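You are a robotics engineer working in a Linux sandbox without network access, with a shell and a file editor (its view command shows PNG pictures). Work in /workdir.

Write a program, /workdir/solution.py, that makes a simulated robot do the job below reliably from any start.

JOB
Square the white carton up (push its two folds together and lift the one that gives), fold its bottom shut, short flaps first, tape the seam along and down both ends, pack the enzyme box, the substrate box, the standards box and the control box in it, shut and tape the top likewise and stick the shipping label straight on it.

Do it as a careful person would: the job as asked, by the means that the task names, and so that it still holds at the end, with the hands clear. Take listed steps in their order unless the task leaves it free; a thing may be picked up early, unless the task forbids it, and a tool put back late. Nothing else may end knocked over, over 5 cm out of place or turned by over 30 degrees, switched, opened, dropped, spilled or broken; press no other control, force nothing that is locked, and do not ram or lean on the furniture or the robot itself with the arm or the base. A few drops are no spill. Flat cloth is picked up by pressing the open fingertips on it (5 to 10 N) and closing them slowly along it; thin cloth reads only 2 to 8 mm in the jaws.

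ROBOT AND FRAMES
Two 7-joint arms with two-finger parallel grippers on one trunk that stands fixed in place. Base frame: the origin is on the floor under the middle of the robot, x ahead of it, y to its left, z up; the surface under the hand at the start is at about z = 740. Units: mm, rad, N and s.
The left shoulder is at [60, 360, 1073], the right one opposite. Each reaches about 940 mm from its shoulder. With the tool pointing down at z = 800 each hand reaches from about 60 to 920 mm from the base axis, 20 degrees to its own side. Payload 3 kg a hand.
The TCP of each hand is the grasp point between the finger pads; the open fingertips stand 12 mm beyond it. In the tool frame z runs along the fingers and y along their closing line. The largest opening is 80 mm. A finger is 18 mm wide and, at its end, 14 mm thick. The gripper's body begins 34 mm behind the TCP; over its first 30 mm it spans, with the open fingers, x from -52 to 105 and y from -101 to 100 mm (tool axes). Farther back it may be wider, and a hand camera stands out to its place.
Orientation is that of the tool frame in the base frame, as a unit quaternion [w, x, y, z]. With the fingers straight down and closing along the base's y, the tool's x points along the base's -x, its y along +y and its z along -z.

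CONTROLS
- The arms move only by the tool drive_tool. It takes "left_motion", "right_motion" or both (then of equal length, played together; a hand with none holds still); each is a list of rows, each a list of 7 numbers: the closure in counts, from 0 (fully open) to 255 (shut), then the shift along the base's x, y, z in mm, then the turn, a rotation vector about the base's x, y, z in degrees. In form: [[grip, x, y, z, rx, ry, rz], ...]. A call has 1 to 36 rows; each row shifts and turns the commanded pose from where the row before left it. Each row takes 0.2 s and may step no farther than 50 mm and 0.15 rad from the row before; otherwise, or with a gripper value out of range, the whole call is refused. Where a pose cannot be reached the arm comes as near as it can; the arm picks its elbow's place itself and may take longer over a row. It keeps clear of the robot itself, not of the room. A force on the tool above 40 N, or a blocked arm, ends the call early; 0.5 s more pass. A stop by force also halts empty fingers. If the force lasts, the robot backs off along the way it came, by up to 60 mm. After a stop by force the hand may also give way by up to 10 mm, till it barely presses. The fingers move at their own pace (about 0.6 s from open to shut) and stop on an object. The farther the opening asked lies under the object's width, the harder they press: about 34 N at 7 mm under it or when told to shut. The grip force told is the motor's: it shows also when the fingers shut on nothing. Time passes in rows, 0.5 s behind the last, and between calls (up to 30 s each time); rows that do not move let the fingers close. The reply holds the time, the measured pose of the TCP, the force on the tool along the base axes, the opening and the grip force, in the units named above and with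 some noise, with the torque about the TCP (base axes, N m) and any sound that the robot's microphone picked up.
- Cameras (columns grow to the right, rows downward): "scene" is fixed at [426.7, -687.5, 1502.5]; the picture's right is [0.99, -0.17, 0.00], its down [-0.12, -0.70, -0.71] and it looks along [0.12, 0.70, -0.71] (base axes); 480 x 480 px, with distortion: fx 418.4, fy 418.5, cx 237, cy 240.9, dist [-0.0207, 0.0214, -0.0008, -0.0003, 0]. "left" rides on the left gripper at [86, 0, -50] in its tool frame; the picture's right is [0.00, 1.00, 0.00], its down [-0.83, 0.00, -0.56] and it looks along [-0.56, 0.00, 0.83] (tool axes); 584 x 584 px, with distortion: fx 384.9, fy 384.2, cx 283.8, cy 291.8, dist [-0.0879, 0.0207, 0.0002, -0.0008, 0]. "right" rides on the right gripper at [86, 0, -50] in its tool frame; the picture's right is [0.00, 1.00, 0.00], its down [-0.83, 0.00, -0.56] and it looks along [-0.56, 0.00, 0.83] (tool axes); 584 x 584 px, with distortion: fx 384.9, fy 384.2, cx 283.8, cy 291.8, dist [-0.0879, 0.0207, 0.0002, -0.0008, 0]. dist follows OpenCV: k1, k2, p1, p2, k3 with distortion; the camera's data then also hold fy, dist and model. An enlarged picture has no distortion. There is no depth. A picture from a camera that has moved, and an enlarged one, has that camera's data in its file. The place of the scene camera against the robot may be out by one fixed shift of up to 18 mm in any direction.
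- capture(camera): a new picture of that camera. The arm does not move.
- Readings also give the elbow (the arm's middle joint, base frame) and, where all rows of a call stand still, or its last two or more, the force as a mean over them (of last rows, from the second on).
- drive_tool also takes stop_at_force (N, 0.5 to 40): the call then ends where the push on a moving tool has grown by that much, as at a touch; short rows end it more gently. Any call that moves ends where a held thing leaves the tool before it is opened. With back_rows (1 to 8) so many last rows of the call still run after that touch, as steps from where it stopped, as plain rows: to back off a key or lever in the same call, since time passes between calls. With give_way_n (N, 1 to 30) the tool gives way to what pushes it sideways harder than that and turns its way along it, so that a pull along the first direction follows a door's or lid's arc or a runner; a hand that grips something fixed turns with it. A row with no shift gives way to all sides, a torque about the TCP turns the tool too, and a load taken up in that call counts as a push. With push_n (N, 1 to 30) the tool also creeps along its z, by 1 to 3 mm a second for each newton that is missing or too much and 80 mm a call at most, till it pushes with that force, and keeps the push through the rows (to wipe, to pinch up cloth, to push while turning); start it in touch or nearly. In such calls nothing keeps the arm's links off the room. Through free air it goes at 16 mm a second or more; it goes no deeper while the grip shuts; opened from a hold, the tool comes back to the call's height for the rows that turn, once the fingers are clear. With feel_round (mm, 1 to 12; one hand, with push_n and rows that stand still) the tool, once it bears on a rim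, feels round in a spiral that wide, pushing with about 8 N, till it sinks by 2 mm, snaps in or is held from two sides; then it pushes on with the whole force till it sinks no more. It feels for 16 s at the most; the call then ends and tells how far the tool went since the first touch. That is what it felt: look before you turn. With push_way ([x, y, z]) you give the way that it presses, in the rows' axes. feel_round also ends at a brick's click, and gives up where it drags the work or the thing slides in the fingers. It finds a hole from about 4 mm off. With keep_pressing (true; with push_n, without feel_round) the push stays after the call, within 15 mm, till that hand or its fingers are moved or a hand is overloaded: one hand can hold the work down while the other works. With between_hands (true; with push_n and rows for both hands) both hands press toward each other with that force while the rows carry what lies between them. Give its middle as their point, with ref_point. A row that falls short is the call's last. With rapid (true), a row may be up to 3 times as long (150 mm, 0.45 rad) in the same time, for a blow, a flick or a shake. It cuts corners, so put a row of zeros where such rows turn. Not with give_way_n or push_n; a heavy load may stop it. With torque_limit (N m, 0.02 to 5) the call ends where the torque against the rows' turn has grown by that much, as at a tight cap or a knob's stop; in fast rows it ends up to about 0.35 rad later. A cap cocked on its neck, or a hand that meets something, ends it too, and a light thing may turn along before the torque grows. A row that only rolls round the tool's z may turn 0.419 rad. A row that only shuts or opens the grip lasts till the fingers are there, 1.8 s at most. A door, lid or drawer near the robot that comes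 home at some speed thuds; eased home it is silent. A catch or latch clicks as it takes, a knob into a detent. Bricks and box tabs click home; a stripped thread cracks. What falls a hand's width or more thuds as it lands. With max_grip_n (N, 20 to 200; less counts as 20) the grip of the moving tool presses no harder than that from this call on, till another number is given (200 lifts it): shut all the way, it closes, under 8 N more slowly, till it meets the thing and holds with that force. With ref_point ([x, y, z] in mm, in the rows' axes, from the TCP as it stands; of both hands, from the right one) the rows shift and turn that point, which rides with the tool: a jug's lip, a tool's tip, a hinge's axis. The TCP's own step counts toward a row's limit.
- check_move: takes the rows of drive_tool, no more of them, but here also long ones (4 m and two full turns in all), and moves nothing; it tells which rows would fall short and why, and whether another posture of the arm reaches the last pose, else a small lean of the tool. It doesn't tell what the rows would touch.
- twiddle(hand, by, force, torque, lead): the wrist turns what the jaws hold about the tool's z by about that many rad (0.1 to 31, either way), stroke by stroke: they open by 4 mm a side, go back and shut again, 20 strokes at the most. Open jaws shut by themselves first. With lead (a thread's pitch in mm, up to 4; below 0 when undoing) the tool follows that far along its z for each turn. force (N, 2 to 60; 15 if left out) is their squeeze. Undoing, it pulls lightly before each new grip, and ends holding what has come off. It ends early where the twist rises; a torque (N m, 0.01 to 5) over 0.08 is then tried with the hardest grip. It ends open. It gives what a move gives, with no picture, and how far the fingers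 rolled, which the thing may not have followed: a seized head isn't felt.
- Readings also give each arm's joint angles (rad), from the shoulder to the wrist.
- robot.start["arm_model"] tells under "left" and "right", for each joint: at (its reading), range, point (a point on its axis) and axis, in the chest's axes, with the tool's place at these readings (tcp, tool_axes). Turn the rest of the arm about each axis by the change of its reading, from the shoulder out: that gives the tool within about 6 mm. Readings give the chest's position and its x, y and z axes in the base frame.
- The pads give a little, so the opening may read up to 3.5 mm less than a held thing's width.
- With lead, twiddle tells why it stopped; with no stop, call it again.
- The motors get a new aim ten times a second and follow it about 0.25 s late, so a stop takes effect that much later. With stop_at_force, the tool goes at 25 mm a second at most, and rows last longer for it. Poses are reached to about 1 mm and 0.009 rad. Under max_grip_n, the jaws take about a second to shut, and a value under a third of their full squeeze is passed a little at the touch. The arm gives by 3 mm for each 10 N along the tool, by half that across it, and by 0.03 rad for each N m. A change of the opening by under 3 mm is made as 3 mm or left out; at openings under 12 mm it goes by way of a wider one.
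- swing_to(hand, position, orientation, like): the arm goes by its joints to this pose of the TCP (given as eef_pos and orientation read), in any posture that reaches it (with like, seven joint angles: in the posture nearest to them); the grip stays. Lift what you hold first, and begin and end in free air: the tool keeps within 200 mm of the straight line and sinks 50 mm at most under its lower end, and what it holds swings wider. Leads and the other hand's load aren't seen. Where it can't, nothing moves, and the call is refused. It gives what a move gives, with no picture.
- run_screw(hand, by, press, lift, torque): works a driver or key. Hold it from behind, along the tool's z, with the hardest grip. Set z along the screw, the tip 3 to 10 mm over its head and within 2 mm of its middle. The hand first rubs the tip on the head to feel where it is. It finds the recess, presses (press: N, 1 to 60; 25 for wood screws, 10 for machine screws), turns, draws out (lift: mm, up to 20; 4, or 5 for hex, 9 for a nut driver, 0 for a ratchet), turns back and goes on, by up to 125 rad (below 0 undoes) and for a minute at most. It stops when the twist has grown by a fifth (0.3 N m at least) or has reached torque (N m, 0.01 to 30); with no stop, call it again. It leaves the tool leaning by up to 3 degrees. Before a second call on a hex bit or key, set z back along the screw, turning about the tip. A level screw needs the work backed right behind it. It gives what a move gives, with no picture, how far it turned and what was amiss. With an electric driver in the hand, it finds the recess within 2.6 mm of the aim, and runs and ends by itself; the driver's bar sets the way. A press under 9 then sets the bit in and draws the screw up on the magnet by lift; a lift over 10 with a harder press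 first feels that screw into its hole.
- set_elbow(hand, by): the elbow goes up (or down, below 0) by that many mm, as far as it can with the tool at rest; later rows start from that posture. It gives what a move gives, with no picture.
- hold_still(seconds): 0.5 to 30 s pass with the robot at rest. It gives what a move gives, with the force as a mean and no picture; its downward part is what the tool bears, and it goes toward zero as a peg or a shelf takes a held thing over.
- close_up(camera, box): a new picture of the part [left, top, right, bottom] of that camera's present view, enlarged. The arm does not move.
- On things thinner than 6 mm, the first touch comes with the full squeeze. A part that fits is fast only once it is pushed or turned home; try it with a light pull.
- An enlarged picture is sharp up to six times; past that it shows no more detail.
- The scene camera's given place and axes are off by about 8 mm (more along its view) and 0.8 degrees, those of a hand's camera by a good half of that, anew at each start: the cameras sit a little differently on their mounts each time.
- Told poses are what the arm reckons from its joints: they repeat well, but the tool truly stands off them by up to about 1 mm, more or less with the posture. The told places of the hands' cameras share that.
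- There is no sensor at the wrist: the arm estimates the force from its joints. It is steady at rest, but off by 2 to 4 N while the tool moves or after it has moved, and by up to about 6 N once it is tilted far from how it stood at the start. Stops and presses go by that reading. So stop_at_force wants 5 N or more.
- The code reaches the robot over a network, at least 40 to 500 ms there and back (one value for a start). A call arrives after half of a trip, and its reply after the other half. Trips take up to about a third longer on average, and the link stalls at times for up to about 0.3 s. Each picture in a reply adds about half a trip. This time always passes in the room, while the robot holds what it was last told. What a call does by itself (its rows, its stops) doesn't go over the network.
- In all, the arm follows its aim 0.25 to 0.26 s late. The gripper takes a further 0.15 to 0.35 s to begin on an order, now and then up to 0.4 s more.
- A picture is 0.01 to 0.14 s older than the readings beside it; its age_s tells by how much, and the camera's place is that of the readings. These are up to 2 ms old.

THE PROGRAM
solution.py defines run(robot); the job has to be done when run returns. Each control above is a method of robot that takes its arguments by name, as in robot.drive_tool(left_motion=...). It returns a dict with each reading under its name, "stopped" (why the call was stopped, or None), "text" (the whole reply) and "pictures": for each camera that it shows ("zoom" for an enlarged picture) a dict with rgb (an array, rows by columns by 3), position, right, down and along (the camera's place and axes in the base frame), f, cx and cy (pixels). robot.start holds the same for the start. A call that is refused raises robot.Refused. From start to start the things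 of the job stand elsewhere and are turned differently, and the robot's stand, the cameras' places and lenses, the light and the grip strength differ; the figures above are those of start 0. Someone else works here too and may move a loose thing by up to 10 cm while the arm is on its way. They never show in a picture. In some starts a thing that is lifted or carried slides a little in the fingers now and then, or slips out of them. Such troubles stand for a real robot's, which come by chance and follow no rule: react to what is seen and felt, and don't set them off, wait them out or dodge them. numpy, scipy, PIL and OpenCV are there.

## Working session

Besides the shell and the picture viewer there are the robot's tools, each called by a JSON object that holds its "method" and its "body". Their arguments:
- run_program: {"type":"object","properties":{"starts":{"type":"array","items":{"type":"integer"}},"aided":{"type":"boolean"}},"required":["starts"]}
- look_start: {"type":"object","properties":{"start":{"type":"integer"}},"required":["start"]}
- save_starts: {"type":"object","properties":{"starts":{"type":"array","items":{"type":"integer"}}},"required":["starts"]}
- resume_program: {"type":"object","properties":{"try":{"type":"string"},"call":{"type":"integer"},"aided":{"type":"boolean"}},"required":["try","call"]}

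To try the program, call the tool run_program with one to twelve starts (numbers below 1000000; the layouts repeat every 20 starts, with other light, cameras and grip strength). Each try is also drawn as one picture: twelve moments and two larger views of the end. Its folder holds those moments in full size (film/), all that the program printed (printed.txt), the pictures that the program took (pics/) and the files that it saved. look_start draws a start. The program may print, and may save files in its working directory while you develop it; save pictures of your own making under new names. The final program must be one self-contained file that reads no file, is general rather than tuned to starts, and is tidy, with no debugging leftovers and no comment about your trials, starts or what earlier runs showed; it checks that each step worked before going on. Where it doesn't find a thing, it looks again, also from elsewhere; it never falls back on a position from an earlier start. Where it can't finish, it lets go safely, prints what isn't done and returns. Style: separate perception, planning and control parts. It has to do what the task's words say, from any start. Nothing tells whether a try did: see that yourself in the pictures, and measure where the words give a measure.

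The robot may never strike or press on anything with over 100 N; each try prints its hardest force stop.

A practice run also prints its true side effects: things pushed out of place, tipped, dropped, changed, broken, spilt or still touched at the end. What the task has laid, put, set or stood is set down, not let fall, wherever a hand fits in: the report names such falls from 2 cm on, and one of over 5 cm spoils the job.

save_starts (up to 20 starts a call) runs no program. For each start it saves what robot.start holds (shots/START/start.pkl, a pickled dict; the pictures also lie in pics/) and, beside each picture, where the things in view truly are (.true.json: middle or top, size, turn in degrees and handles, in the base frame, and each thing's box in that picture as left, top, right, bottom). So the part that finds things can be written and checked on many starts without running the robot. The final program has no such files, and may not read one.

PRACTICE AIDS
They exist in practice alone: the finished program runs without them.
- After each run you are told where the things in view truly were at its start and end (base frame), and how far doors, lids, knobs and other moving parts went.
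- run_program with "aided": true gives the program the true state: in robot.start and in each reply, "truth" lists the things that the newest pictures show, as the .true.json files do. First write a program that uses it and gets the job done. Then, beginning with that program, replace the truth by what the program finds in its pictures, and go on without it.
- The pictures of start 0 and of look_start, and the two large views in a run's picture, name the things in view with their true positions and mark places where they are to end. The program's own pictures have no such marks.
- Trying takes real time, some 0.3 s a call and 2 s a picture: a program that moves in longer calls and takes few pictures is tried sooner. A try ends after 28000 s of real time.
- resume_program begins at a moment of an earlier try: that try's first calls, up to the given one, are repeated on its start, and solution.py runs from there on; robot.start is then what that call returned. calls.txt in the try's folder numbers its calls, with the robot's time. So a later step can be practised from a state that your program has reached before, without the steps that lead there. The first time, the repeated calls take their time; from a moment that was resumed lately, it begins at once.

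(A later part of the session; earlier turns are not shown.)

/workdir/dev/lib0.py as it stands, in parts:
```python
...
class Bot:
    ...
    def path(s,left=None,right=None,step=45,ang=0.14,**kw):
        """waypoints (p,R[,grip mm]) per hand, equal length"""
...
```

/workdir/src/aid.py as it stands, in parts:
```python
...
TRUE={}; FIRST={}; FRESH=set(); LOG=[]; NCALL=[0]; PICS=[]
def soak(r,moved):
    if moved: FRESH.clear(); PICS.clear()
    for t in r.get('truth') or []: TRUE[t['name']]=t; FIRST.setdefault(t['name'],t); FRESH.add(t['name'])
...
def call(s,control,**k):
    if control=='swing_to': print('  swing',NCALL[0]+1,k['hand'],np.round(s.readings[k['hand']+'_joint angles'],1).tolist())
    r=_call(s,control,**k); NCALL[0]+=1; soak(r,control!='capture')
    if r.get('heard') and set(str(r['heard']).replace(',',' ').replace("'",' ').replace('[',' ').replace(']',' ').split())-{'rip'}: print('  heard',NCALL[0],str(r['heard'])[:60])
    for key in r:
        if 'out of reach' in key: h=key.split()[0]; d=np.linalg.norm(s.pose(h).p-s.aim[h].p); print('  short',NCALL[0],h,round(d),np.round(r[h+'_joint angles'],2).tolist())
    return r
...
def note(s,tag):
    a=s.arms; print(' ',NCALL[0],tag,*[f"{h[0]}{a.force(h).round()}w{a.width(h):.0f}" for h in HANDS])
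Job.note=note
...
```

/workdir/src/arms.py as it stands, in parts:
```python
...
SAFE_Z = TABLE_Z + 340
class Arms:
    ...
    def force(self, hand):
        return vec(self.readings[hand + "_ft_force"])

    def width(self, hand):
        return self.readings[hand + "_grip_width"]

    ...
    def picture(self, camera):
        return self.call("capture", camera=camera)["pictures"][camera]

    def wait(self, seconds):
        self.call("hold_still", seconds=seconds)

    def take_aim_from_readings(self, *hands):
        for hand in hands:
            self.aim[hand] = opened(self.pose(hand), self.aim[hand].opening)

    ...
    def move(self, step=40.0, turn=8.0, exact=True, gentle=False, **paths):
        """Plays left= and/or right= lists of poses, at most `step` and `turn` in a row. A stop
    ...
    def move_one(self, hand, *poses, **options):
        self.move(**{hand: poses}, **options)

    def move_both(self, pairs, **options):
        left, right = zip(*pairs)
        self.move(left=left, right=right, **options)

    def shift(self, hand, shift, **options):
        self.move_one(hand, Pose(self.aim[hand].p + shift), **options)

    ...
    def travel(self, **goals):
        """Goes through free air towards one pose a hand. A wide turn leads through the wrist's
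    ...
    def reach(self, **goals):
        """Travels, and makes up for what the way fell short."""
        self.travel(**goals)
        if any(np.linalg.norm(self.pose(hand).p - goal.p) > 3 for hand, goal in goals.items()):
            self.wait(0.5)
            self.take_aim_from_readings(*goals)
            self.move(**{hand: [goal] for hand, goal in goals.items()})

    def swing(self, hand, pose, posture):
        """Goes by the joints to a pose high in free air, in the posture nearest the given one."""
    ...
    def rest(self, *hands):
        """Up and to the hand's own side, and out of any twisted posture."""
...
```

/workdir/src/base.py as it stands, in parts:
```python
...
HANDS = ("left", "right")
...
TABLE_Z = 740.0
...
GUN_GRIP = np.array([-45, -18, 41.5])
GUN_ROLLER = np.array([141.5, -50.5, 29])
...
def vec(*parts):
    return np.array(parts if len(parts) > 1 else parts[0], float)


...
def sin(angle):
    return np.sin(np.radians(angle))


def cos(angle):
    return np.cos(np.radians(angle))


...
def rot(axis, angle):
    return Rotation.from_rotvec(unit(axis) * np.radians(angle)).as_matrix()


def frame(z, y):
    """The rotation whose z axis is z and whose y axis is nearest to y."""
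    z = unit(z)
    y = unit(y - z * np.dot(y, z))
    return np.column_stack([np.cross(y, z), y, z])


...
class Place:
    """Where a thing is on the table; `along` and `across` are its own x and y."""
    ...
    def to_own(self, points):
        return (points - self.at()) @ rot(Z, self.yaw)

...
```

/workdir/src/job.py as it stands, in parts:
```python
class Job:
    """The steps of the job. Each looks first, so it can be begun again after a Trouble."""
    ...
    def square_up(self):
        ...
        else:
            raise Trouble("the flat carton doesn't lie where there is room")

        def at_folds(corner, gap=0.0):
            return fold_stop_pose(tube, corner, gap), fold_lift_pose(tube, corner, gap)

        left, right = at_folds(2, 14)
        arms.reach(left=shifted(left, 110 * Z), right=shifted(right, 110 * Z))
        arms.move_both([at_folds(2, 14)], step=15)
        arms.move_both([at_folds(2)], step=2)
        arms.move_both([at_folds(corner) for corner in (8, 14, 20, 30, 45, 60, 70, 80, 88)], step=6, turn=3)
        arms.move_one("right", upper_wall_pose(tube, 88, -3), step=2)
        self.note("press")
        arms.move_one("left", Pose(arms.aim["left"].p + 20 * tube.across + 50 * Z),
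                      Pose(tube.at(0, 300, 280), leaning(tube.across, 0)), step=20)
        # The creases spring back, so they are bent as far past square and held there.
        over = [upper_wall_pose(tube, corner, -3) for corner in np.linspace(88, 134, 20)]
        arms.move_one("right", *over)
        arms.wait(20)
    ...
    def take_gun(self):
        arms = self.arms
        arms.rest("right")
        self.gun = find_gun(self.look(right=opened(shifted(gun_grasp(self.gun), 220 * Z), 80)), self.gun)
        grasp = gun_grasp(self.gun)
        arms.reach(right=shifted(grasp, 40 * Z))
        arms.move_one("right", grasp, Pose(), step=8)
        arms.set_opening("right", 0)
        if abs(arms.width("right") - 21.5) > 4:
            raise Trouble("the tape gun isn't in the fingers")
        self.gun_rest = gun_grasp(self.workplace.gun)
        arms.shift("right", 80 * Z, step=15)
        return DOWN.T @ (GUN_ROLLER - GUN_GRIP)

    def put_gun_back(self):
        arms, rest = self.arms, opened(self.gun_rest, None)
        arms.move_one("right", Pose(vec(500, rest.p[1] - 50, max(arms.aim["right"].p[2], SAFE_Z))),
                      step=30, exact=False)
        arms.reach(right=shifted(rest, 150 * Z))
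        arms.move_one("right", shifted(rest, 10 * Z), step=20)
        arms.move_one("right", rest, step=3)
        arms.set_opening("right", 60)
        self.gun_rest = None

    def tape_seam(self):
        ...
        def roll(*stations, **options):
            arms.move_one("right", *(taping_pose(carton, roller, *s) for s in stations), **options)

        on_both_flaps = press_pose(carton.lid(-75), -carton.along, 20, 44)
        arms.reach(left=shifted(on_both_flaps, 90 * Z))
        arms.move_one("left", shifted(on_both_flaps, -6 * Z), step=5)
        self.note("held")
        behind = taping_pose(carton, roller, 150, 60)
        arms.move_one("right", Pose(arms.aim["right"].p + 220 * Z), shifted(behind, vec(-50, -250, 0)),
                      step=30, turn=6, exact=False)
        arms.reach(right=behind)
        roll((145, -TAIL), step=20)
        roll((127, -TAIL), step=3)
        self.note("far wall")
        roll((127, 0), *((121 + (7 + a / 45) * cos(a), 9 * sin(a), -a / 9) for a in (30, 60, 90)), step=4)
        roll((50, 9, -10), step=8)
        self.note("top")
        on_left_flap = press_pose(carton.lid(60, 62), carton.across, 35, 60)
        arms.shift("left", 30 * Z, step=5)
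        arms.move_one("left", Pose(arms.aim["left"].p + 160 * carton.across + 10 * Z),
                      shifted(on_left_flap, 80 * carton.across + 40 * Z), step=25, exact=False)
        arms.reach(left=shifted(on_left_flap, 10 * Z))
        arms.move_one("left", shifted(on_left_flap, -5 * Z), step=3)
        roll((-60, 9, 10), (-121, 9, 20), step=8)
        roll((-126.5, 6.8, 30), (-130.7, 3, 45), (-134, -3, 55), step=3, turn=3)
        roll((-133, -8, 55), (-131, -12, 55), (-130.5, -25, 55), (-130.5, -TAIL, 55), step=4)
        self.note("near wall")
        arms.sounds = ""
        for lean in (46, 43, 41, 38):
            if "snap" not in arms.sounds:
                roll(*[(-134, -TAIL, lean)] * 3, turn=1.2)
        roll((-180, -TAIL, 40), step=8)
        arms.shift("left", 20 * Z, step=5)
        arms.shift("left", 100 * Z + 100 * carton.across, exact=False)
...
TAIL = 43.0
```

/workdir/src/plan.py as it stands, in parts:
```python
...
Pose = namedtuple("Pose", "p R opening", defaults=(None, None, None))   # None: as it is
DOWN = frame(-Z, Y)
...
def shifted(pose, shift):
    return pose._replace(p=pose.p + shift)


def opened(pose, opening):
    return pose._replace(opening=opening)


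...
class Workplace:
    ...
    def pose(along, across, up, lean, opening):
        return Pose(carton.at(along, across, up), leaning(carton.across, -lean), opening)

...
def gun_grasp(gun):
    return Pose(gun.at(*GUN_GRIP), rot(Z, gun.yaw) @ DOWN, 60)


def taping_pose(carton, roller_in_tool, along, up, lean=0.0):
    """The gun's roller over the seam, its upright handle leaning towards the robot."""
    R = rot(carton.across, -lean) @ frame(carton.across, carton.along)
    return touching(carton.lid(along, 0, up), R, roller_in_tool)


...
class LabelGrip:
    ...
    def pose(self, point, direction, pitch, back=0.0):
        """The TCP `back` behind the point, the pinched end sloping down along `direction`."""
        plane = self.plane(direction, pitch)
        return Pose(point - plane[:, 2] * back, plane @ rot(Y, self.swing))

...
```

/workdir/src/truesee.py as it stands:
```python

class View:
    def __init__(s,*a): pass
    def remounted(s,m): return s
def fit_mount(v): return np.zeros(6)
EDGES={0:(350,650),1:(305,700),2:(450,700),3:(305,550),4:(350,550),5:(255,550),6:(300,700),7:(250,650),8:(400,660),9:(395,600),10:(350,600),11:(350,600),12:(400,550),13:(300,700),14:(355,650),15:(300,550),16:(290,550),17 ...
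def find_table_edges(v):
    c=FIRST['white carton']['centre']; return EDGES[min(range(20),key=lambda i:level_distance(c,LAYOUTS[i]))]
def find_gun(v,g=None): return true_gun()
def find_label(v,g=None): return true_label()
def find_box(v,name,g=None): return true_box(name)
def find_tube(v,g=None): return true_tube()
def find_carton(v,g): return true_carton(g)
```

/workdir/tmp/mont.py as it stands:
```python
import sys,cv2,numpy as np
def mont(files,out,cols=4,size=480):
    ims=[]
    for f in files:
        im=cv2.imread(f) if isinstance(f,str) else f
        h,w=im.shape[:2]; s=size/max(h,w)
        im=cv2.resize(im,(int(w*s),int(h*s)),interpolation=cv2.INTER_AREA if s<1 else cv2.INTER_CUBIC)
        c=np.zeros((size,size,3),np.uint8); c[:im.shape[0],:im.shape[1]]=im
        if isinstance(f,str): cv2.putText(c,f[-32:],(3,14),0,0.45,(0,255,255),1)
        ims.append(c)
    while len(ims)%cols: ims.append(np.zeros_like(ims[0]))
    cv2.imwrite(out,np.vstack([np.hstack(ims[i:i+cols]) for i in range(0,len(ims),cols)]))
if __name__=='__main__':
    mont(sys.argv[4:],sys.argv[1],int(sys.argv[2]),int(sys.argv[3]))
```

View /workdir/tmp/m1.jpg

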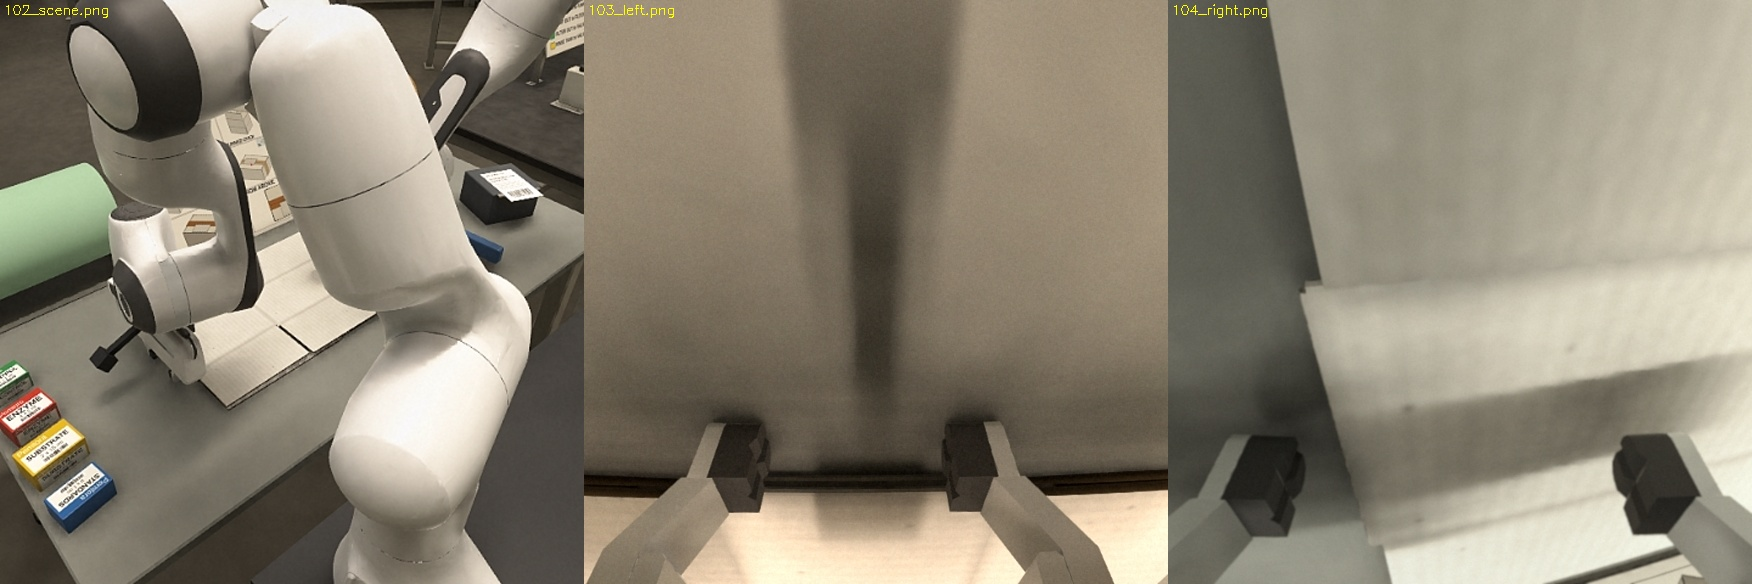

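```bash
cd /workdir && python3 - <<'E'
import re
s=open('src/job.py').read()
s=s.replace("""        arms.move_both([at_folds(2, 14)], step=15)
        arms.move_both([at_folds(2)], step=2)
""","""        arms.move_both([(shifted(left, 8 * Z), shifted(right, 8 * Z))], step=15)
        arms.move_both([(left, right)], step=2)
        self.note("down")
        arms.move_both([at_folds(2)], step=2)
""")
open('src/job.py','w').write(s)
s=open('src/aid.py').read()
s=s.replace("""f"{h[0]}{a.force(h).round()}w{a.width(h):.0f}" for h in HANDS""","""f"{h[0]}{a.force(h).round().astype(int)}w{a.width(h):.0f}e{(a.pose(h).p-a.aim[h].p).round(1)}" for h in HANDS""")
open('src/aid.py','w').write(s)
E
./b true from 050 square
```

```text
resume 050_start7 59
```

{"method": "resume_program", "body": {"try": "050_start7", "call": 59, "aided": true}}

```text
start 7: the program ran to its end; ended at 556 s after 139 calls; force stops 0; side effects: none; picture: runs/055_start7/film.png
truly, at the start (base frame, mm): white carton middle [389.0, 288.0, 742.0], turned -55.0 degrees; enzyme box middle [615.0, 343.0, 758.0], turned 159.0 degrees; white carton inside top [352.0, 263.0, 828.0], turned -55.0 degrees; substrate box middle [471.0, 537.0, 759.0], turned -115.0 degrees; standards box middle [368.0, 502.0, 757.0], turned -23.0 degrees; control box middle [667.0, 467.0, 756.0], turned -80.0 degrees; shipping label middle [435.0, -408.0, 815.0], turned -112.0 degrees; white carton back bottom flap middle [410.0, 95.0, 752.0], turned to 0.0 degrees (shut 90.0, open 0.0); white carton back wall middle [487.0, 150.0, 752.0], turned to 178.0 degrees (shut 90.0, open 0.0); blue tape gun middle [482.0, -205.0, 769.0], turned 6.0 degrees; white carton left top flap middle [442.0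, 369.0, 749.0], turned to 0.0 degrees (shut 90.0, open 0.0); white carton back top flap middle [563.0, 204.0, 752.0], turned to 0.0 degrees (shut 90.0, open 0.0); white carton left wall middle [369.0, 317.0, 749.0], turned to 2.0 degrees (shut 90.0, open 0.0); white carton front top flap middle [465.0, 342.0, 742.0], turned to 0.0 degrees (shut 90.0, open 0.0); leaflet middle [809.0, 53.0, 873.0], turned -91.0 degrees; white carton front bottom flap middle [312.0, 234.0, 742.0], turned to 0.0 degrees (shut 90.0, open 0.0)
truly, at the end (base frame, mm): white carton middle [540.0, 240.0, 876.0], turned 168.0 degrees; enzyme box middle [547.0, 597.0, 758.0], turned -79.0 degrees; substrate box middle [464.0, 599.0, 759.0], turned -80.0 degrees; standards box middle [380.0, 597.0, 757.0], turned 100.0 degrees; control box middle [632.0, 598.0, 756.0], turned -80.0 degrees; shipping label middle [435.0, -408.0, 815.0], turned -112.0 degrees; white carton front bottom flap middle [533.0, 206.0, 953.0], turned to 53.5 degrees (shut 90.0, open 0.0); white carton right bottom flap middle [448.0, 172.0, 921.0], turned to 92.4 degrees (shut 90.0, open 0.0); white carton back bottom flap middle [516.0, 103.0, 954.0], turned to 52.1 degrees (shut 90.0, open 0.0); white carton left bottom flap middle [602.0, 138.0, 923.0], turned to 90.7 degrees (shut 90.0, open 0.0); white carton right wall middle [406.0, 179.0, 876.0], turned to 91.3 degrees (shut 90.0, open 0.0); white carton back wall middle [509.0, 70.0, 876.0], turned to 88.7 degrees (shut 90.0, open 0.0); white carton left wall middle [644.0, 130.0, 876.0], turned to 91.3 degrees (shut 90.0, open 0.0); white carton front top flap middle [540.0, 239.0, 783.0], turned to 1.8 degrees (shut 90.0, open 0.0); leaflet middle [809.0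, 53.0, 873.0], turned -91.0 degrees; white carton right top flap middle [406.0, 180.0, 787.0], turned to 0.2 degrees (shut 90.0, open 0.0)
truly, parts that move: white carton back bottom flap turns from 90 (shut) to 0 (open) degrees: 0 at the start, -86.2 to 90.3 on the way, 52.1 at the end; white carton back wall turns from 90 (shut) to 0 (open) degrees: 178 at the start, 45 to 178 on the way, 88.7 at the end; white carton left top flap turns from 90 (shut) to 0 (open) degrees: 0 at the start, 0 to 0 on the way, -0 at the end; white carton back top flap turns from 90 (shut) to 0 (open) degrees: 0 at the start, -0.3 to 1.3 on the way, 0.3 at the end; white carton left wall turns from 90 (shut) to 0 (open) degrees: 2 at the start, 2 to 135 on the way, 91.3 at the end; white carton front top flap turns from 90 (shut) to 0 (open) degrees: 0 at the start, -0.6 to 8.9 on the way, 1.8 at the end; white carton front bottom flap turns from 90 (shut) to 0 (open) degrees: 0 at the start, -85.6 to 90.5 on the way, 53.5 at the end; white carton left bottom flap turns from 90 (shut) to 0 (open) degrees: 0 at the start, 0 to 150.7 on the way, 90.7 at the end
square 60 127.7
  64 saw 389.0 288.0 35.0 2.0
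  67 drag l[-4  3 14]w59e[ 1.  -0.4  2.7] r[-2 -3 11]w60e[-0.3 -0.1  5.4]
  73 saw 520.0 246.0 0.0 2.0
  76 down l[-1  3  3]w50e[ 1.1 -0.3 -1.7] r[0 0 0]w80e[-1.1 -0.2 -2. ]
  80 press l[-3  1  0]w50e[ 0.7 -1.1 -1.5] r[ 1 -2 11]w80e[ 0.5 -0.6  3.2]
  83 over l[2 1 1]w50e[ 0.5 -2.3 -1.9] r[2 0 6]w80e[-0.6 -1.2  1.2]
  89 saw 520.0 224.0 0.0 92.1
stand 90 240.8
  swing 102 left [-1.0, -0.9, 0.9, 2.4, 0.8, 1.4, -1.8]
  102 saw 520.0 119.0 0.0 78.4
  110 pinch l[0 2 0]w80e[-0.2  0.5  0.2] r[ 0 -1  1]w3e[-1.   0.7 -0.2]
  112 stood l[-2  2  1]w80e[-0.4  0.3  0.3] r[1 0 4]w3e[-0.6 -0.5  1.6]
open1 114 315.7
  118 saw 519.0 112.1 0.3 187.0 0.1 -0.1 -0.0 -0.0
  121 spread l[0 0 5]w60e[ 0.7 -1.4  2.8] r[0 4 4]w60e[-0.   1.8  1.8]
  126 saw 519.0 111.5 0.8 187.0 -44.7 -44.9 -0.0 -0.0
fold1 127 343.0
  132 short l[-5  2  0]w80e[-2.1 -1.2  0.3] r[5 0 0]w80e[ 1.9  1.3 -0.4]
  swing 139 left [-1.7, 1.2, 2.1, 2.4, -0.8, 1.4, -0.4]
  139 saw 519.5 111.0 -0.5 187.0 -44.6 -44.8 92.5 90.8
  144 long l[-4  0 19]w69e[ 1.4 -0.4  5.5] r[-1  2 14]w70e[-0.7  2.5  6.4]
  150 saw 519.5 116.5 -0.2 187.0 52.8 52.8 92.0 90.4
tape1 151 422.3
  swing 154 right [-0.8, -0.5, 0.6, 2.4, 0.3, 1.1, -0.4]
  162 held l[-4  3 20]w43e[ 0.9 -0.4  7.2] r[ 0  0 -5]w22e[-0.   0.2  0.3]
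  166 far wall l[-3  2 20]w43e[ 1.  -0.6  7.2] r[ 5  1 -6]w23e[ 1.3 -0.   0.8]
  168 top l[-2  2 20]w43e[ 1.1 -0.6  7.2] r[ 0  0 -6]w22e[-0.8  0.   0.9]
  176 near wall l[ 2  6 15]w60e[2.4 3.1 5.6] r[-14  -1   6]w27e[-4.9 -0.1  5.5]
  195 saw 524.7 154.9 -11.7 187.0 53.5 52.1 92.4 90.7
TROUBLE 195 the tape doesn't hold the flaps
  195  l[0 3 0]w80e[ 1.2  1.3 -0.8] r[ 0  1 -1]w80e[ 1.1 -1.6  0.2]
```

```bash
cd /workdir && ls dev && grep -n "def tape" -A48 dev/flaps.py | cut -c1-240; grep -n "def grab_gun\|def take_gun\|def gun" -A14 dev/*.py | cut -c1-240 | head -60
```

```text
e1.py
e10.py
e11.py
e12.py
e13.py
e14.py
e15.py
e16.py
e17.py
e18.py
e19.py
e2.py
e3.py
e4.py
e5.py
e6.py
e7.py
e8.py
e9.py
flaps.py
lab.py
lib0.py
steps.py
up2.py
30:def tape(b):
31-    b.swing('right',(600,-330,1000),DOWN,like=(0,0,0,2,0,1,0)); b.cap('right'); gun_grab(b,-45); gs(b,'lift'); b.cap('scene'); hold_down(b)
32-    m,e,n,h=upright(b); m[2]=h+1.75; G=lambda x,z,l=0:gun_pose(b,m+e*x+Z*z,-e,l)
33-    def g(t): print(t,b.F('right'),b.F('left'))
34-    b.path(right=[(b.cmd['right'][0]+A(-100,0,200),None),gun_pose(b,m+e*100-n*250+Z*60,-e,0),G(150,60)],step=30,ang=.1)
35-    b.path(right=[G(145,-52)],step=20); sync(b,'right'); b.st()
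36-    b.path(right=[G(128,-52)],step=3); g('wall'); b.path(right=[G(128,0)],step=4); g('up')
37-    b.path(right=[G(121+np.interp(a,(0,90),(7,9))*cs_(a),9*sn(a),-a/9) for a in(30,60,90)],step=3); g('edge')
38-    b.path(right=[G(50,9,-10)],step=8); g('50')
39-    b.by('left',Z*30,step=5)
40-    R=lean(n,35); p=m+e*60+n*62+Z*5-R@A(4,0,7)
41-    b.path(left=[(b.cmd['left'][0]+n*160+Z*10,None),(p+n*80+Z*40,R,60),(p+Z*10,R)],step=25); sync(b,'left'); b.go('left',p-Z*5,step=3)
42-    b.path(right=[G(-60,9,10),G(-121,9,20)],step=8); g('end')
43-    for a,r,l in((30,9,30),(60,10,45),(90,12,55)):
44-        b.path(right=[G(-122-r*sn(a),r*cs_(a)-a/30,l)],step=3,ang=.05); g(f'edge{a}')
45-    for x,z in ((133,-8),(131,-12),(130.5,-25),(130.5,-48)):
46-        b.path(right=[G(-x,z,55)],step=4); g(f'wall {x} {z}')
47-    for l in (46,43,41,38):
48-        b.path(right=[G(-134,-48,l)]*3,ang=.02); g(l)
49-        if 'snap' in b.last['text']: break
50-    b.path(right=[G(-180,-48,40)],step=8)
51-    b.by('left',Z*20,step=5); b.by('left',Z*100+n*100)
52-    p,R=b.gun_home
53-    b.path(right=[G(-180,80,30),(A(500,-300,1100),None),(p+Z*120,R)],step=30,ang=.1); b.go('right',p+Z*10,step=20); sync(b); b.go('right',p,step=3); b.path(right=[(None,None,60)]*2); b.by('right',Z*200)
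54-    b.go('right',*cam_pose(m-e*220+Z*230-n*50,m-e*50-Z*30,n)); b.cap('right'); b.go('right',(500,-350,1100),DOWN); b.zoom_at(m,200); b.cs(); hold(b,.5)
dev/lib0.py:90:def gun_grab(b,gx=-35):
dev/lib0.py-91-    t=b.T['blue tape gun']; G=rot(Z,t['yaw']); o=A(t['centre']); o[2]=740
dev/lib0.py-92-    p=o+G@A(gx,-18,32); R=G@DOWN
dev/lib0.py-93-    b.path(right=[(p+Z*120,R,60),(p+Z*30,R)]); b.go('right',p,step=3,stop_at_force=8); b.st('at gun'); b.zoom_at(p,100); b.cap('right')
dev/lib0.py-94-    p=b.cmd['right'][0]; gz=p[2]-740; b.gun_home=(p,R); b.roller=DOWN.T@(A(141.5,-50.5,29)-A(gx,-18,gz)); b.gc=DOWN.T@(A(0,0,29)-A(gx,-18,gz))
dev/lib0.py-95-    b.path(right=[(p,R,0)]*6)
dev/lib0.py-96-    b.go('right',p+Z*60,step=15)
dev/lib0.py-97-def gs(b,tag=''):
dev/lib0.py-98-    t=b.T['blue tape gun']; p,R=b.pose('right')
dev/lib0.py-99-    print(tag,(b.last['stopped'] or '')[:70],'gun slip',R.T@(A(t['centre'])-p)-b.gc,'h',R.T@(A(t['handles'][0])-p),'roller',p+R@b.roller,'F',b.F('right'),'T',b.last['right_torque'],b.last['right_grip_width'],b.last['right_gri
dev/lib0.py:100:def gun_pose(b,p,travel,ln):
dev/lib0.py-101-    "roller centre at p; handle leaning ln degrees towards travel"
dev/lib0.py-102-    ax=np.cross(travel,Z); R=rot(ax,-ln)@frame(ax,-travel); return p-R@b.roller,R
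dev/lib0.py-103-def sync(b,*hs):
dev/lib0.py-104-    for h in hs or('left','right'):
dev/lib0.py-105-        d=np.linalg.norm(b.pose(h)[0]-b.cmd[h][0])
dev/lib0.py-106-        if d>3: print('SYNC',h,b.pose(h)[0]-b.cmd[h][0],b.last[h+'_joint angles'])
dev/lib0.py-107-        b.cmd[h]=b.pose(h)
dev/lib0.py-108-def hold(b,t): b.upd(b.r.hold_still(seconds=t))
```

View /workdir/runs/055_start7/film.png

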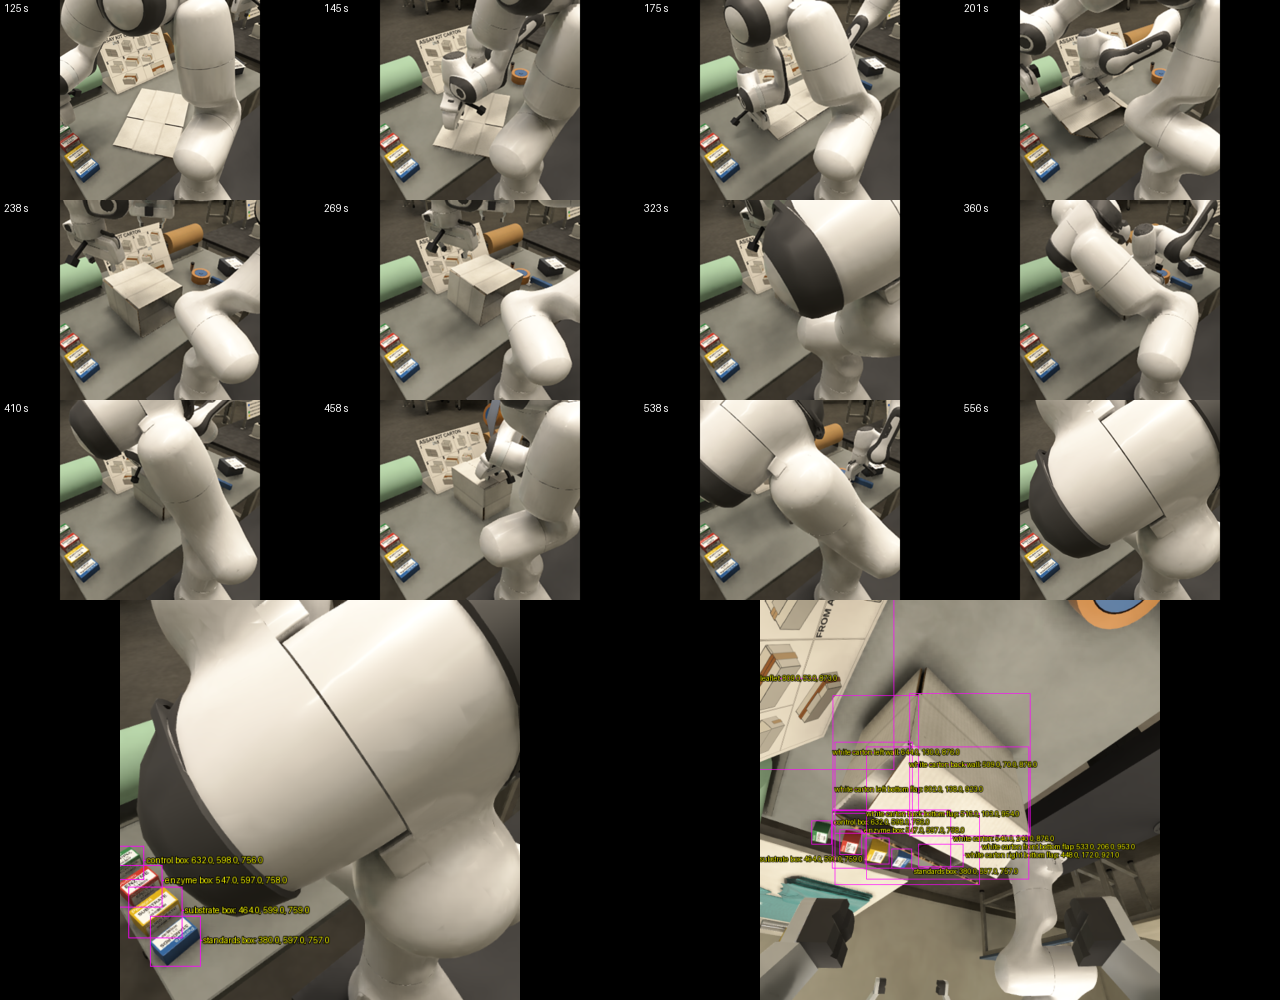

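```bash
cd /workdir && python3 - <<'E'
import json,glob
for i in range(20):
    T=json.load(open(glob.glob(f'runs/03[012]_start{i}/truth.json')[0]))
    g=T['blue tape gun']; l=T['leaflet']
    if i==7: print(g); print(l)
    print(i,g['size'],l['centre'],l['yaw'],l['size'])
E
python3 - <<'E'
s=open('/workdir/src/arms.py').read()
s=s.replace("""        self.travel(**goals)
        if any(np.linalg.norm(self.pose(hand).p - goal.p) > 3 for hand, goal in goals.items()):
            self.wait(0.5)
            self.take_aim_from_readings(*goals)
            self.move(**{hand: [goal] for hand, goal in goals.items()})
""","""        self.travel(**goals)
        if any(np.linalg.norm(self.pose(hand).p - goal.p) > 3 for hand, goal in goals.items()):
            self.wait(0.5)
            self.take_aim_from_readings(*goals)
            self.move(**{hand: [goal, Pose()] for hand, goal in goals.items()})
        self.take_aim_from_readings(*goals)
""")
open('/workdir/src/arms.py','w').write(s)
s=open('/workdir/src/aid.py').read()
s=s.replace("soak(r,control!='capture')","soak(r,control not in('capture','swing_to'))")
open('/workdir/src/aid.py','w').write(s)
E
```

```text
Traceback (most recent call last):
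  File "<stdin>", line 4, in <module>
KeyError: 'leaflet'
```

```bash
cd /workdir && python3 - <<'E'
import json,glob
exec(open('src/truesee.py').read().split('\n')[5])
for i in range(20):
    T=json.load(open(glob.glob(f'runs/03[012]_start{i}/truth.json')[0]))
    g=T['blue tape gun']; l=T.get('leaflet')
    if i==7: print(g); print(l)
    print(i,EDGES[i],g['size'],l and (l['centre'],l['yaw'],l['size']), l and l['centre'][0]-max(520,EDGES[i][0]+140))
E
```

```text
0 (350, 650) [307.0, 125.0, 58.0] None None
1 (305, 700) [307.0, 125.0, 58.0] ([820.0, 100.0, 873.0], -102.0, [420.0, 193.0, 265.0]) 300.0
2 (450, 700) [307.0, 125.0, 58.0] None None
3 (305, 550) [307.0, 125.0, 58.0] None None
4 (350, 550) [307.0, 125.0, 58.0] None None
5 (255, 550) [307.0, 125.0, 58.0] ([838.0, -44.0, 873.0], -88.0, [420.0, 193.0, 265.0]) 318.0
6 (300, 700) [307.0, 125.0, 58.0] ([863.0, 109.0, 873.0], -100.0, [420.0, 193.0, 265.0]) 343.0
{'name': 'blue tape gun', 'centre': [482.0, -205.0, 769.0], 'size': [307.0, 125.0, 58.0], 'yaw': 6.0, 'tilt': 0, 'foot_top_z': [740.0, 798.0], 'handles': [[391.0, -232.0, 769.0]]}
{'name': 'leaflet', 'centre': [809.0, 53.0, 873.0], 'size': [420.0, 193.0, 265.0], 'yaw': -91.0, 'tilt': 0, 'foot_top_z': [740.0, 1005.0]}
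7 (250, 650) [307.0, 125.0, 58.0] ([809.0, 53.0, 873.0], -91.0, [420.0, 193.0, 265.0]) 289.0
8 (400, 660) [307.0, 125.0, 58.0] None None
9 (395, 600) [307.0, 125.0, 58.0] ([1004.0, -15.0, 873.0], -91.0, [420.0, 193.0, 265.0]) 469.0
10 (350, 600) [307.0, 125.0, 58.0] None None
11 (350, 600) [307.0, 125.0, 58.0] None None
12 (400, 550) [307.0, 125.0, 58.0] ([885.0, -17.0, 873.0], -89.0, [420.0, 193.0, 265.0]) 345.0
13 (300, 700) [307.0, 125.0, 58.0] ([887.0, 128.0, 873.0], -87.0, [420.0, 193.0, 265.0]) 367.0
14 (355, 650) [307.0, 125.0, 58.0] None None
15 (300, 550) [307.0, 125.0, 58.0] None None
16 (290, 550) [307.0, 125.0, 58.0] ([893.0, -69.0, 873.0], -94.0, [420.0, 193.0, 265.0]) 373.0
17 (400, 550) [307.0, 125.0, 58.0] None None
18 (350, 650) [307.0, 125.0, 58.0] None None
19 (300, 650) [307.0, 125.0, 58.0] None None
```

```bash
cd /workdir && cat > src/extra.py <<'E'
def note(s,tag):
    a=s.arms; r=a.readings; snd=a.sounds.count('rip'); a.sounds=a.sounds.replace('rip','')
    out=''
    if s.gun_rest:
        a.picture('right'); t=TRUE['blue tape gun']; P=a.pose('right')
        c=P.R.T@(vec(t['centre'])-P.p); h=P.R.T@(vec(t['handles'][0])-P.p)
        ang=np.degrees(np.arctan2(*(DOWN@(c-h))[[1,0]])-np.arctan2(17.5,93.3))
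        rol=vec(t['centre'])+P.R@DOWN.T@rot(Z,ang)@(GUN_ROLLER-(0,0,29))
        out=f"c{c} ang{ang:.1f} true{s.carton.to_own(rol)-(0,0,s.carton.rim+1.75)} kin{s.carton.to_own(P.p+P.R@DOWN.T@(GUN_ROLLER-GUN_GRIP))-(0,0,s.carton.rim+1.75)} {'blue tape gun' in FRESH}"
    print(' ',NCALL[0],tag,a.force('left').round(),a.force('right').round(1),np.round(r['right_torque'],2).tolist(),a.width('right'),r['right_gripper_force'],'rip',snd,out)
Job.note=note
E
python3 - <<'E'
s=open('/workdir/src/job.py').read()
s=s.replace("""        roll((145, -TAIL), step=20)
""","""        roll((145, -TAIL), step=20)
        self.note("free")
""")
s=s.replace("""        roll((127, 0), *((121""","""        roll((127, 0), step=4)
        self.note("up")
        roll(*((121""")
s=s.replace("""        roll((50, 9, -10), step=8)
""","""        self.note("edge")
        roll((50, 9, -10), step=8)
""")
s=s.replace("""        roll((-126.5, 6.8, 30)""","""        self.note("end")
        roll((-126.5, 6.8, 30)""")
s=s.replace("""        roll((-133, -8, 55)""","""        self.note("round")
        roll((-133, -8, 55)""")
open('/workdir/src/job.py','w').write(s)
E
./b true from 055 tape1 extra upto flip
```

```text
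resume 055_start7 151
```

{"method": "resume_program", "body": {"try": "055_start7", "call": 151, "aided": true}}

```text
start 7: the program ran to its end; ended at 563 s after 58 calls; force stops 0; side effects: none; picture: runs/056_start7/film.png
truly, at the start (base frame, mm): white carton middle [389.0, 288.0, 742.0], turned -55.0 degrees; enzyme box middle [615.0, 343.0, 758.0], turned 159.0 degrees; white carton inside top [352.0, 263.0, 828.0], turned -55.0 degrees; substrate box middle [471.0, 537.0, 759.0], turned -115.0 degrees; standards box middle [368.0, 502.0, 757.0], turned -23.0 degrees; control box middle [667.0, 467.0, 756.0], turned -80.0 degrees; shipping label middle [435.0, -408.0, 815.0], turned -112.0 degrees; white carton back bottom flap middle [410.0, 95.0, 752.0], turned to 0.0 degrees (shut 90.0, open 0.0); white carton back wall middle [487.0, 150.0, 752.0], turned to 178.0 degrees (shut 90.0, open 0.0); blue tape gun middle [482.0, -205.0, 769.0], turned 6.0 degrees; white carton left top flap middle [442.0, 369.0, 749.0], turned to 0.0 degrees (shut 90.0, open 0.0); white carton back top flap middle [563.0, 204.0, 752.0], turned to 0.0 degrees (shut 90.0, open 0.0); white carton left wall middle [369.0, 317.0, 749.0], turned to 2.0 degrees (shut 90.0, open 0.0); white carton front top flap middle [465.0, 342.0, 742.0], turned to 0.0 degrees (shut 90.0, open 0.0); leaflet middle [809.0, 53.0, 873.0], turned -91.0 degrees; white carton front bottom flap middle [312.0, 234.0, 742.0], turned to 0.0 degrees (shut 90.0, open 0.0)
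truly, at the end (base frame, mm): white carton middle [524.0, 197.0, 876.0], turned 179.0 degrees; enzyme box middle [547.0, 597.0, 758.0], turned -79.0 degrees; substrate box middle [464.0, 599.0, 759.0], turned -80.0 degrees; standards box middle [380.0, 597.0, 757.0], turned 100.0 degrees; control box middle [632.0, 598.0, 756.0], turned -80.0 degrees; shipping label middle [435.0, -408.0, 815.0], turned -112.0 degrees; white carton front bottom flap middle [524.0, 162.0, 953.0], turned to 53.5 degrees (shut 90.0, open 0.0); white carton back bottom flap middle [529.0, 58.0, 953.0], turned to 53.3 degrees (shut 90.0, open 0.0); white carton left bottom flap middle [605.0, 108.0, 922.0], turned to 91.1 degrees (shut 90.0, open 0.0); white carton right bottom flap middle [448.0, 112.0, 922.0], turned to 91.6 degrees (shut 90.0, open 0.0); white carton back wall middle [529.0, 23.0, 876.0], turned to 88.0 degrees (shut 90.0, open 0.0); white carton left wall middle [648.0, 109.0, 876.0], turned to 92.0 degrees (shut 90.0, open 0.0); white carton right wall middle [404.0, 111.0, 876.0], turned to 92.0 degrees (shut 90.0, open 0.0); leaflet middle [809.0, 53.0, 873.0], turned -91.0 degrees; white carton front top flap middle [524.0, 198.0, 783.0], turned to -0.7 degrees (shut 90.0, open 0.0); white carton back top flap middle [529.0, 25.0, 783.0], turned to 1.9 degrees (shut 90.0, open 0.0)
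truly, parts that move: white carton back bottom flap turns from 90 (shut) to 0 (open) degrees: 0 at the start, -86.8 to 90.3 on the way, 53.3 at the end; white carton back wall turns from 90 (shut) to 0 (open) degrees: 178 at the start, 45 to 178 on the way, 88 at the end; white carton left top flap turns from 90 (shut) to 0 (open) degrees: 0 at the start, 0 to 0 on the way, -0 at the end; white carton back top flap turns from 90 (shut) to 0 (open) degrees: 0 at the start, -0.5 to 2.6 on the way, 1.9 at the end; white carton left wall turns from 90 (shut) to 0 (open) degrees: 2 at the start, 2 to 135 on the way, 92 at the end; white carton front top flap turns from 90 (shut) to 0 (open) degrees: 0 at the start, -0.7 to 1.1 on the way, -0.7 at the end; white carton front bottom flap turns from 90 (shut) to 0 (open) degrees: 0 at the start, -85.3 to 90.4 on the way, 53.5 at the end; white carton left bottom flap turns from 90 (shut) to 0 (open) degrees: 0 at the start, 0 to 151.3 on the way, 91.1 at the end
tape1 152 422.4
  swing 155 right [-0.8, -0.5, 0.6, 2.4, 0.3, 1.1, -0.4]
  164 held [-3.  2. 20.] [ 1.3  0.  -4.1] [0.06, 0.38, -0.2] 21.8 25.6 rip 0 c[-41.4  18.1  24.6] ang0.6 true[ 105.7 -356.6  -91.5] kin[ 108.9 -357.8  -79.4] True
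  168 free [-4.  2. 21.] [ 0.   0.8 -5.3] [-0.21, 0.44, -0.14] 21.8 25.2 rip 0 c[-41.1  16.2  27.9] ang0.3 true[143.4  15.2 -38.4] kin[144.6  -0.2 -42.1] True
  170 far wall [-3.  2. 20.] [ 4.5  0.4 -5.8] [0.03, -0.34, -0.46] 22.2 24.6 rip 0 c[-40.2  16.7  28.5] ang1.4 true[135.2  14.8 -39.3] kin[132.9  -1.1 -43. ] True
  172 up [-2.  2. 20.] [ 1.5 -0.1 -5.6] [-0.04, 0.06, -0.58] 21.8 25.4 rip 0 c[-40.8  16.8  27.7] ang0.8 true[128.   14.9   4. ] kin[127.2  -0.3   0.5] True
  174 edge [-3.  2. 20.] [-0.5  0.4 -4.8] [-0.43, 0.12, -0.41] 21.8 25.2 rip 0 c[-40.7  16.7  27.3] ang0.9 true[122.9  15.7  12.1] kin[121.4   0.9   8.7] True
  176 top [-2.  2. 20.] [ 0.2 -0.1 -5.6] [-0.12, -0.06, -0.24] 21.8 24.9 rip 0 c[-40.7  16.3  27.3] ang0.4 true[50.4 14.1 13. ] kin[50.5 -0.7  8.9] True
  182 end [-5.  5. 17.] [-0.1  0.2 -3.9] [-0.12, 0.39, -0.23] 21.8 25.5 rip 0 c[-43.   16.3  18. ] ang0.2 true[-123.3    2.6   11. ] kin[-121.6   -2.8    9.7] True
  185 round [-4.  5. 16.] [-4.3  0.3  4.4] [0.05, -0.23, 0.01] 21.8 25.2 rip 0 c[-42.4  17.4  17.8] ang0.3 true[-133.8    7.     5.7] kin[-131.8    1.7    4.3] True
  187 near wall [ 3.  3. 15.] [ 0.9  0.7 -4.8] [-0.14, 0.37, -0.12] 23.4 25.2 rip 0 c[-38.5  13.8  16.7] ang-4.5 true[-146.7    3.9  -46.9] kin[-129.1   -0.3  -40.8] True
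  206 saw 526.3 110.0 -0.4 187.0 53.5 53.3 91.6 91.1
TROUBLE 206 the tape doesn't hold the flaps
  206  [-0.  3. -1.] [-1.   0.7 -1. ] [0.01, -0.04, -0.39] 80.0 0.1 rip 0
```

```bash
cd /workdir && ls runs/056_start7/pics | grep png | head -20; cd runs/056_start7/pics; python3 /workdir/tmp/mont.py /workdir/tmp/m1.jpg 3 584 $(ls *right.png | grep -v ^000 | sort -n | head -3)
```

```text
198_right.png
205_right.png
210_right.png
212_right.png
214_right.png
216_right.png
218_right.png
225_right.png
228_right.png
231_right.png
250_left.png
251_right.png
252_scene.png
253_left.png
254_right.png
```

View /workdir/tmp/m1.jpg

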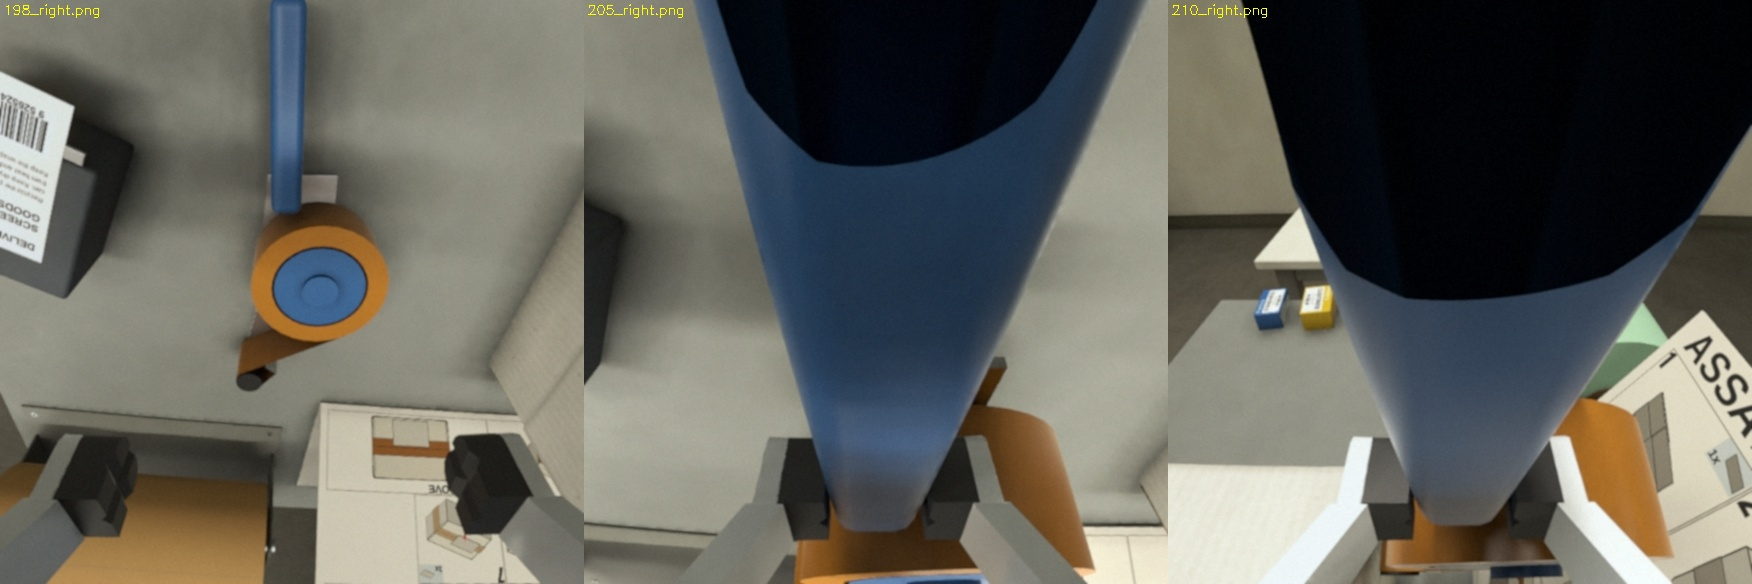

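```bash
cd /workdir
python3 - <<'E'
s=open('/workdir/src/plan.py').read()
s=s.replace('''def taping_pose(''','''def gun_raising_path(gun):
    """Stands the gun up on its roller. Lifted flat, it would pivot between the pads."""
    grasp = gun_grasp(gun)
    spin = Rotation.from_matrix(frame(Y, X) @ grasp.R.T).as_rotvec()
    rims = [GUN_ROLLER + (12 * cos(a), 12 * sin(a), up) for a in range(0, 360, 15) for up in (-29, 25)]
    front = (vec(rims) - GUN_GRIP) @ DOWN
    turns = [Rotation.from_rotvec(spin * share).as_matrix() @ grasp.R for share in np.linspace(0, 0.8, 25)]
    return [Pose(vec(*grasp.p[:2], TABLE_Z - (front @ R[2]).min()), R) for R in turns]


def taping_pose(''')
open('/workdir/src/plan.py','w').write(s)
s=open('/workdir/src/job.py').read()
s=s.replace('''        self.gun_rest = gun_grasp(self.workplace.gun)
        arms.shift("right", 80 * Z, step=15)
''','''        self.gun_rest = self.workplace.gun
        arms.move_one("right", *gun_raising_path(self.gun))
        self.note("raised")
        arms.move_one("right", Pose(arms.aim["right"].p + 30 * Z, frame(Y, X)), step=10, turn=4)
''')
s=s.replace('''        arms, rest = self.arms, opened(self.gun_rest, None)
        arms.move_one("right", Pose(vec(500, rest.p[1] - 50, max(arms.aim["right"].p[2], SAFE_Z))),
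                      step=30, exact=False)
        arms.reach(right=shifted(rest, 150 * Z))
        arms.move_one("right", shifted(rest, 10 * Z), step=20)
        arms.move_one("right", rest, step=3)
''','''        arms, path = self.arms, gun_raising_path(self.gun_rest)[::-1]
        above = Pose(path[0].p + 30 * Z, frame(Y, X))
        arms.move_one("right", Pose(vec(*above.p[:2], max(arms.aim["right"].p[2], above.p[2])), above.R),
                      step=30, exact=False)
        arms.reach(right=above)
        arms.move_one("right", *path, step=10, turn=4.5)
        self.note("laid")
''')
s=s.replace('''        arms.move_one("right", Pose(arms.aim["right"].p + 220 * Z), shifted(behind, vec(-50, -250, 0)),
                      step=30, turn=6, exact=False)
''','''        arms.move_one("right", Pose(vec(*arms.aim["right"].p[:2], behind.p[2])), step=30, exact=False)
''')
open('/workdir/src/job.py','w').write(s)
exec(open('/workdir/src/base.py').read()+open('/workdir/src/plan.py').read())
for P in gun_raising_path(Place(500,-200,0))[::3]:
    body=vec([(x,y,z) for x in(-18,18) for y in(-101,101) for z in(-34,-100)])@P.R.T+P.p
    roll=(vec([(41+54*cos(a),8.5+54*sin(a),z) for a in range(0,360,10) for z in(3,53)])-GUN_GRIP)@DOWN@P.R.T+P.p
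    print((P.p).round(),body[:,2].min().round()-740,roll[:,2].min().round()-740,(P.p+P.R@DOWN.T@(GUN_ROLLER-GUN_GRIP)).round(),P.R[2,2].round(2))
E
./b true from 055 tape1 extra upto flip
```

```text
[ 455. -218.  782.] 76.0 3.0 [ 642. -250.  769.] -1.0
[ 455. -218.  810.] 90.0 15.0 [ 633. -269.  771.] -0.99
[ 455. -218.  839.] 105.0 27.0 [ 620. -284.  771.] -0.94
[ 455. -218.  866.] 121.0 39.0 [ 601. -293.  771.] -0.87
[ 455. -218.  891.] 135.0 49.0 [ 579. -296.  770.] -0.78
[ 455. -218.  912.] 149.0 57.0 [ 554. -294.  768.] -0.67
[ 455. -218.  928.] 160.0 63.0 [ 526. -285.  766.] -0.54
[ 455. -218.  939.] 170.0 67.0 [ 498. -272.  763.] -0.4
[ 455. -218.  945.] 176.0 67.0 [ 471. -253.  759.] -0.26
resume 055_start7 151
```

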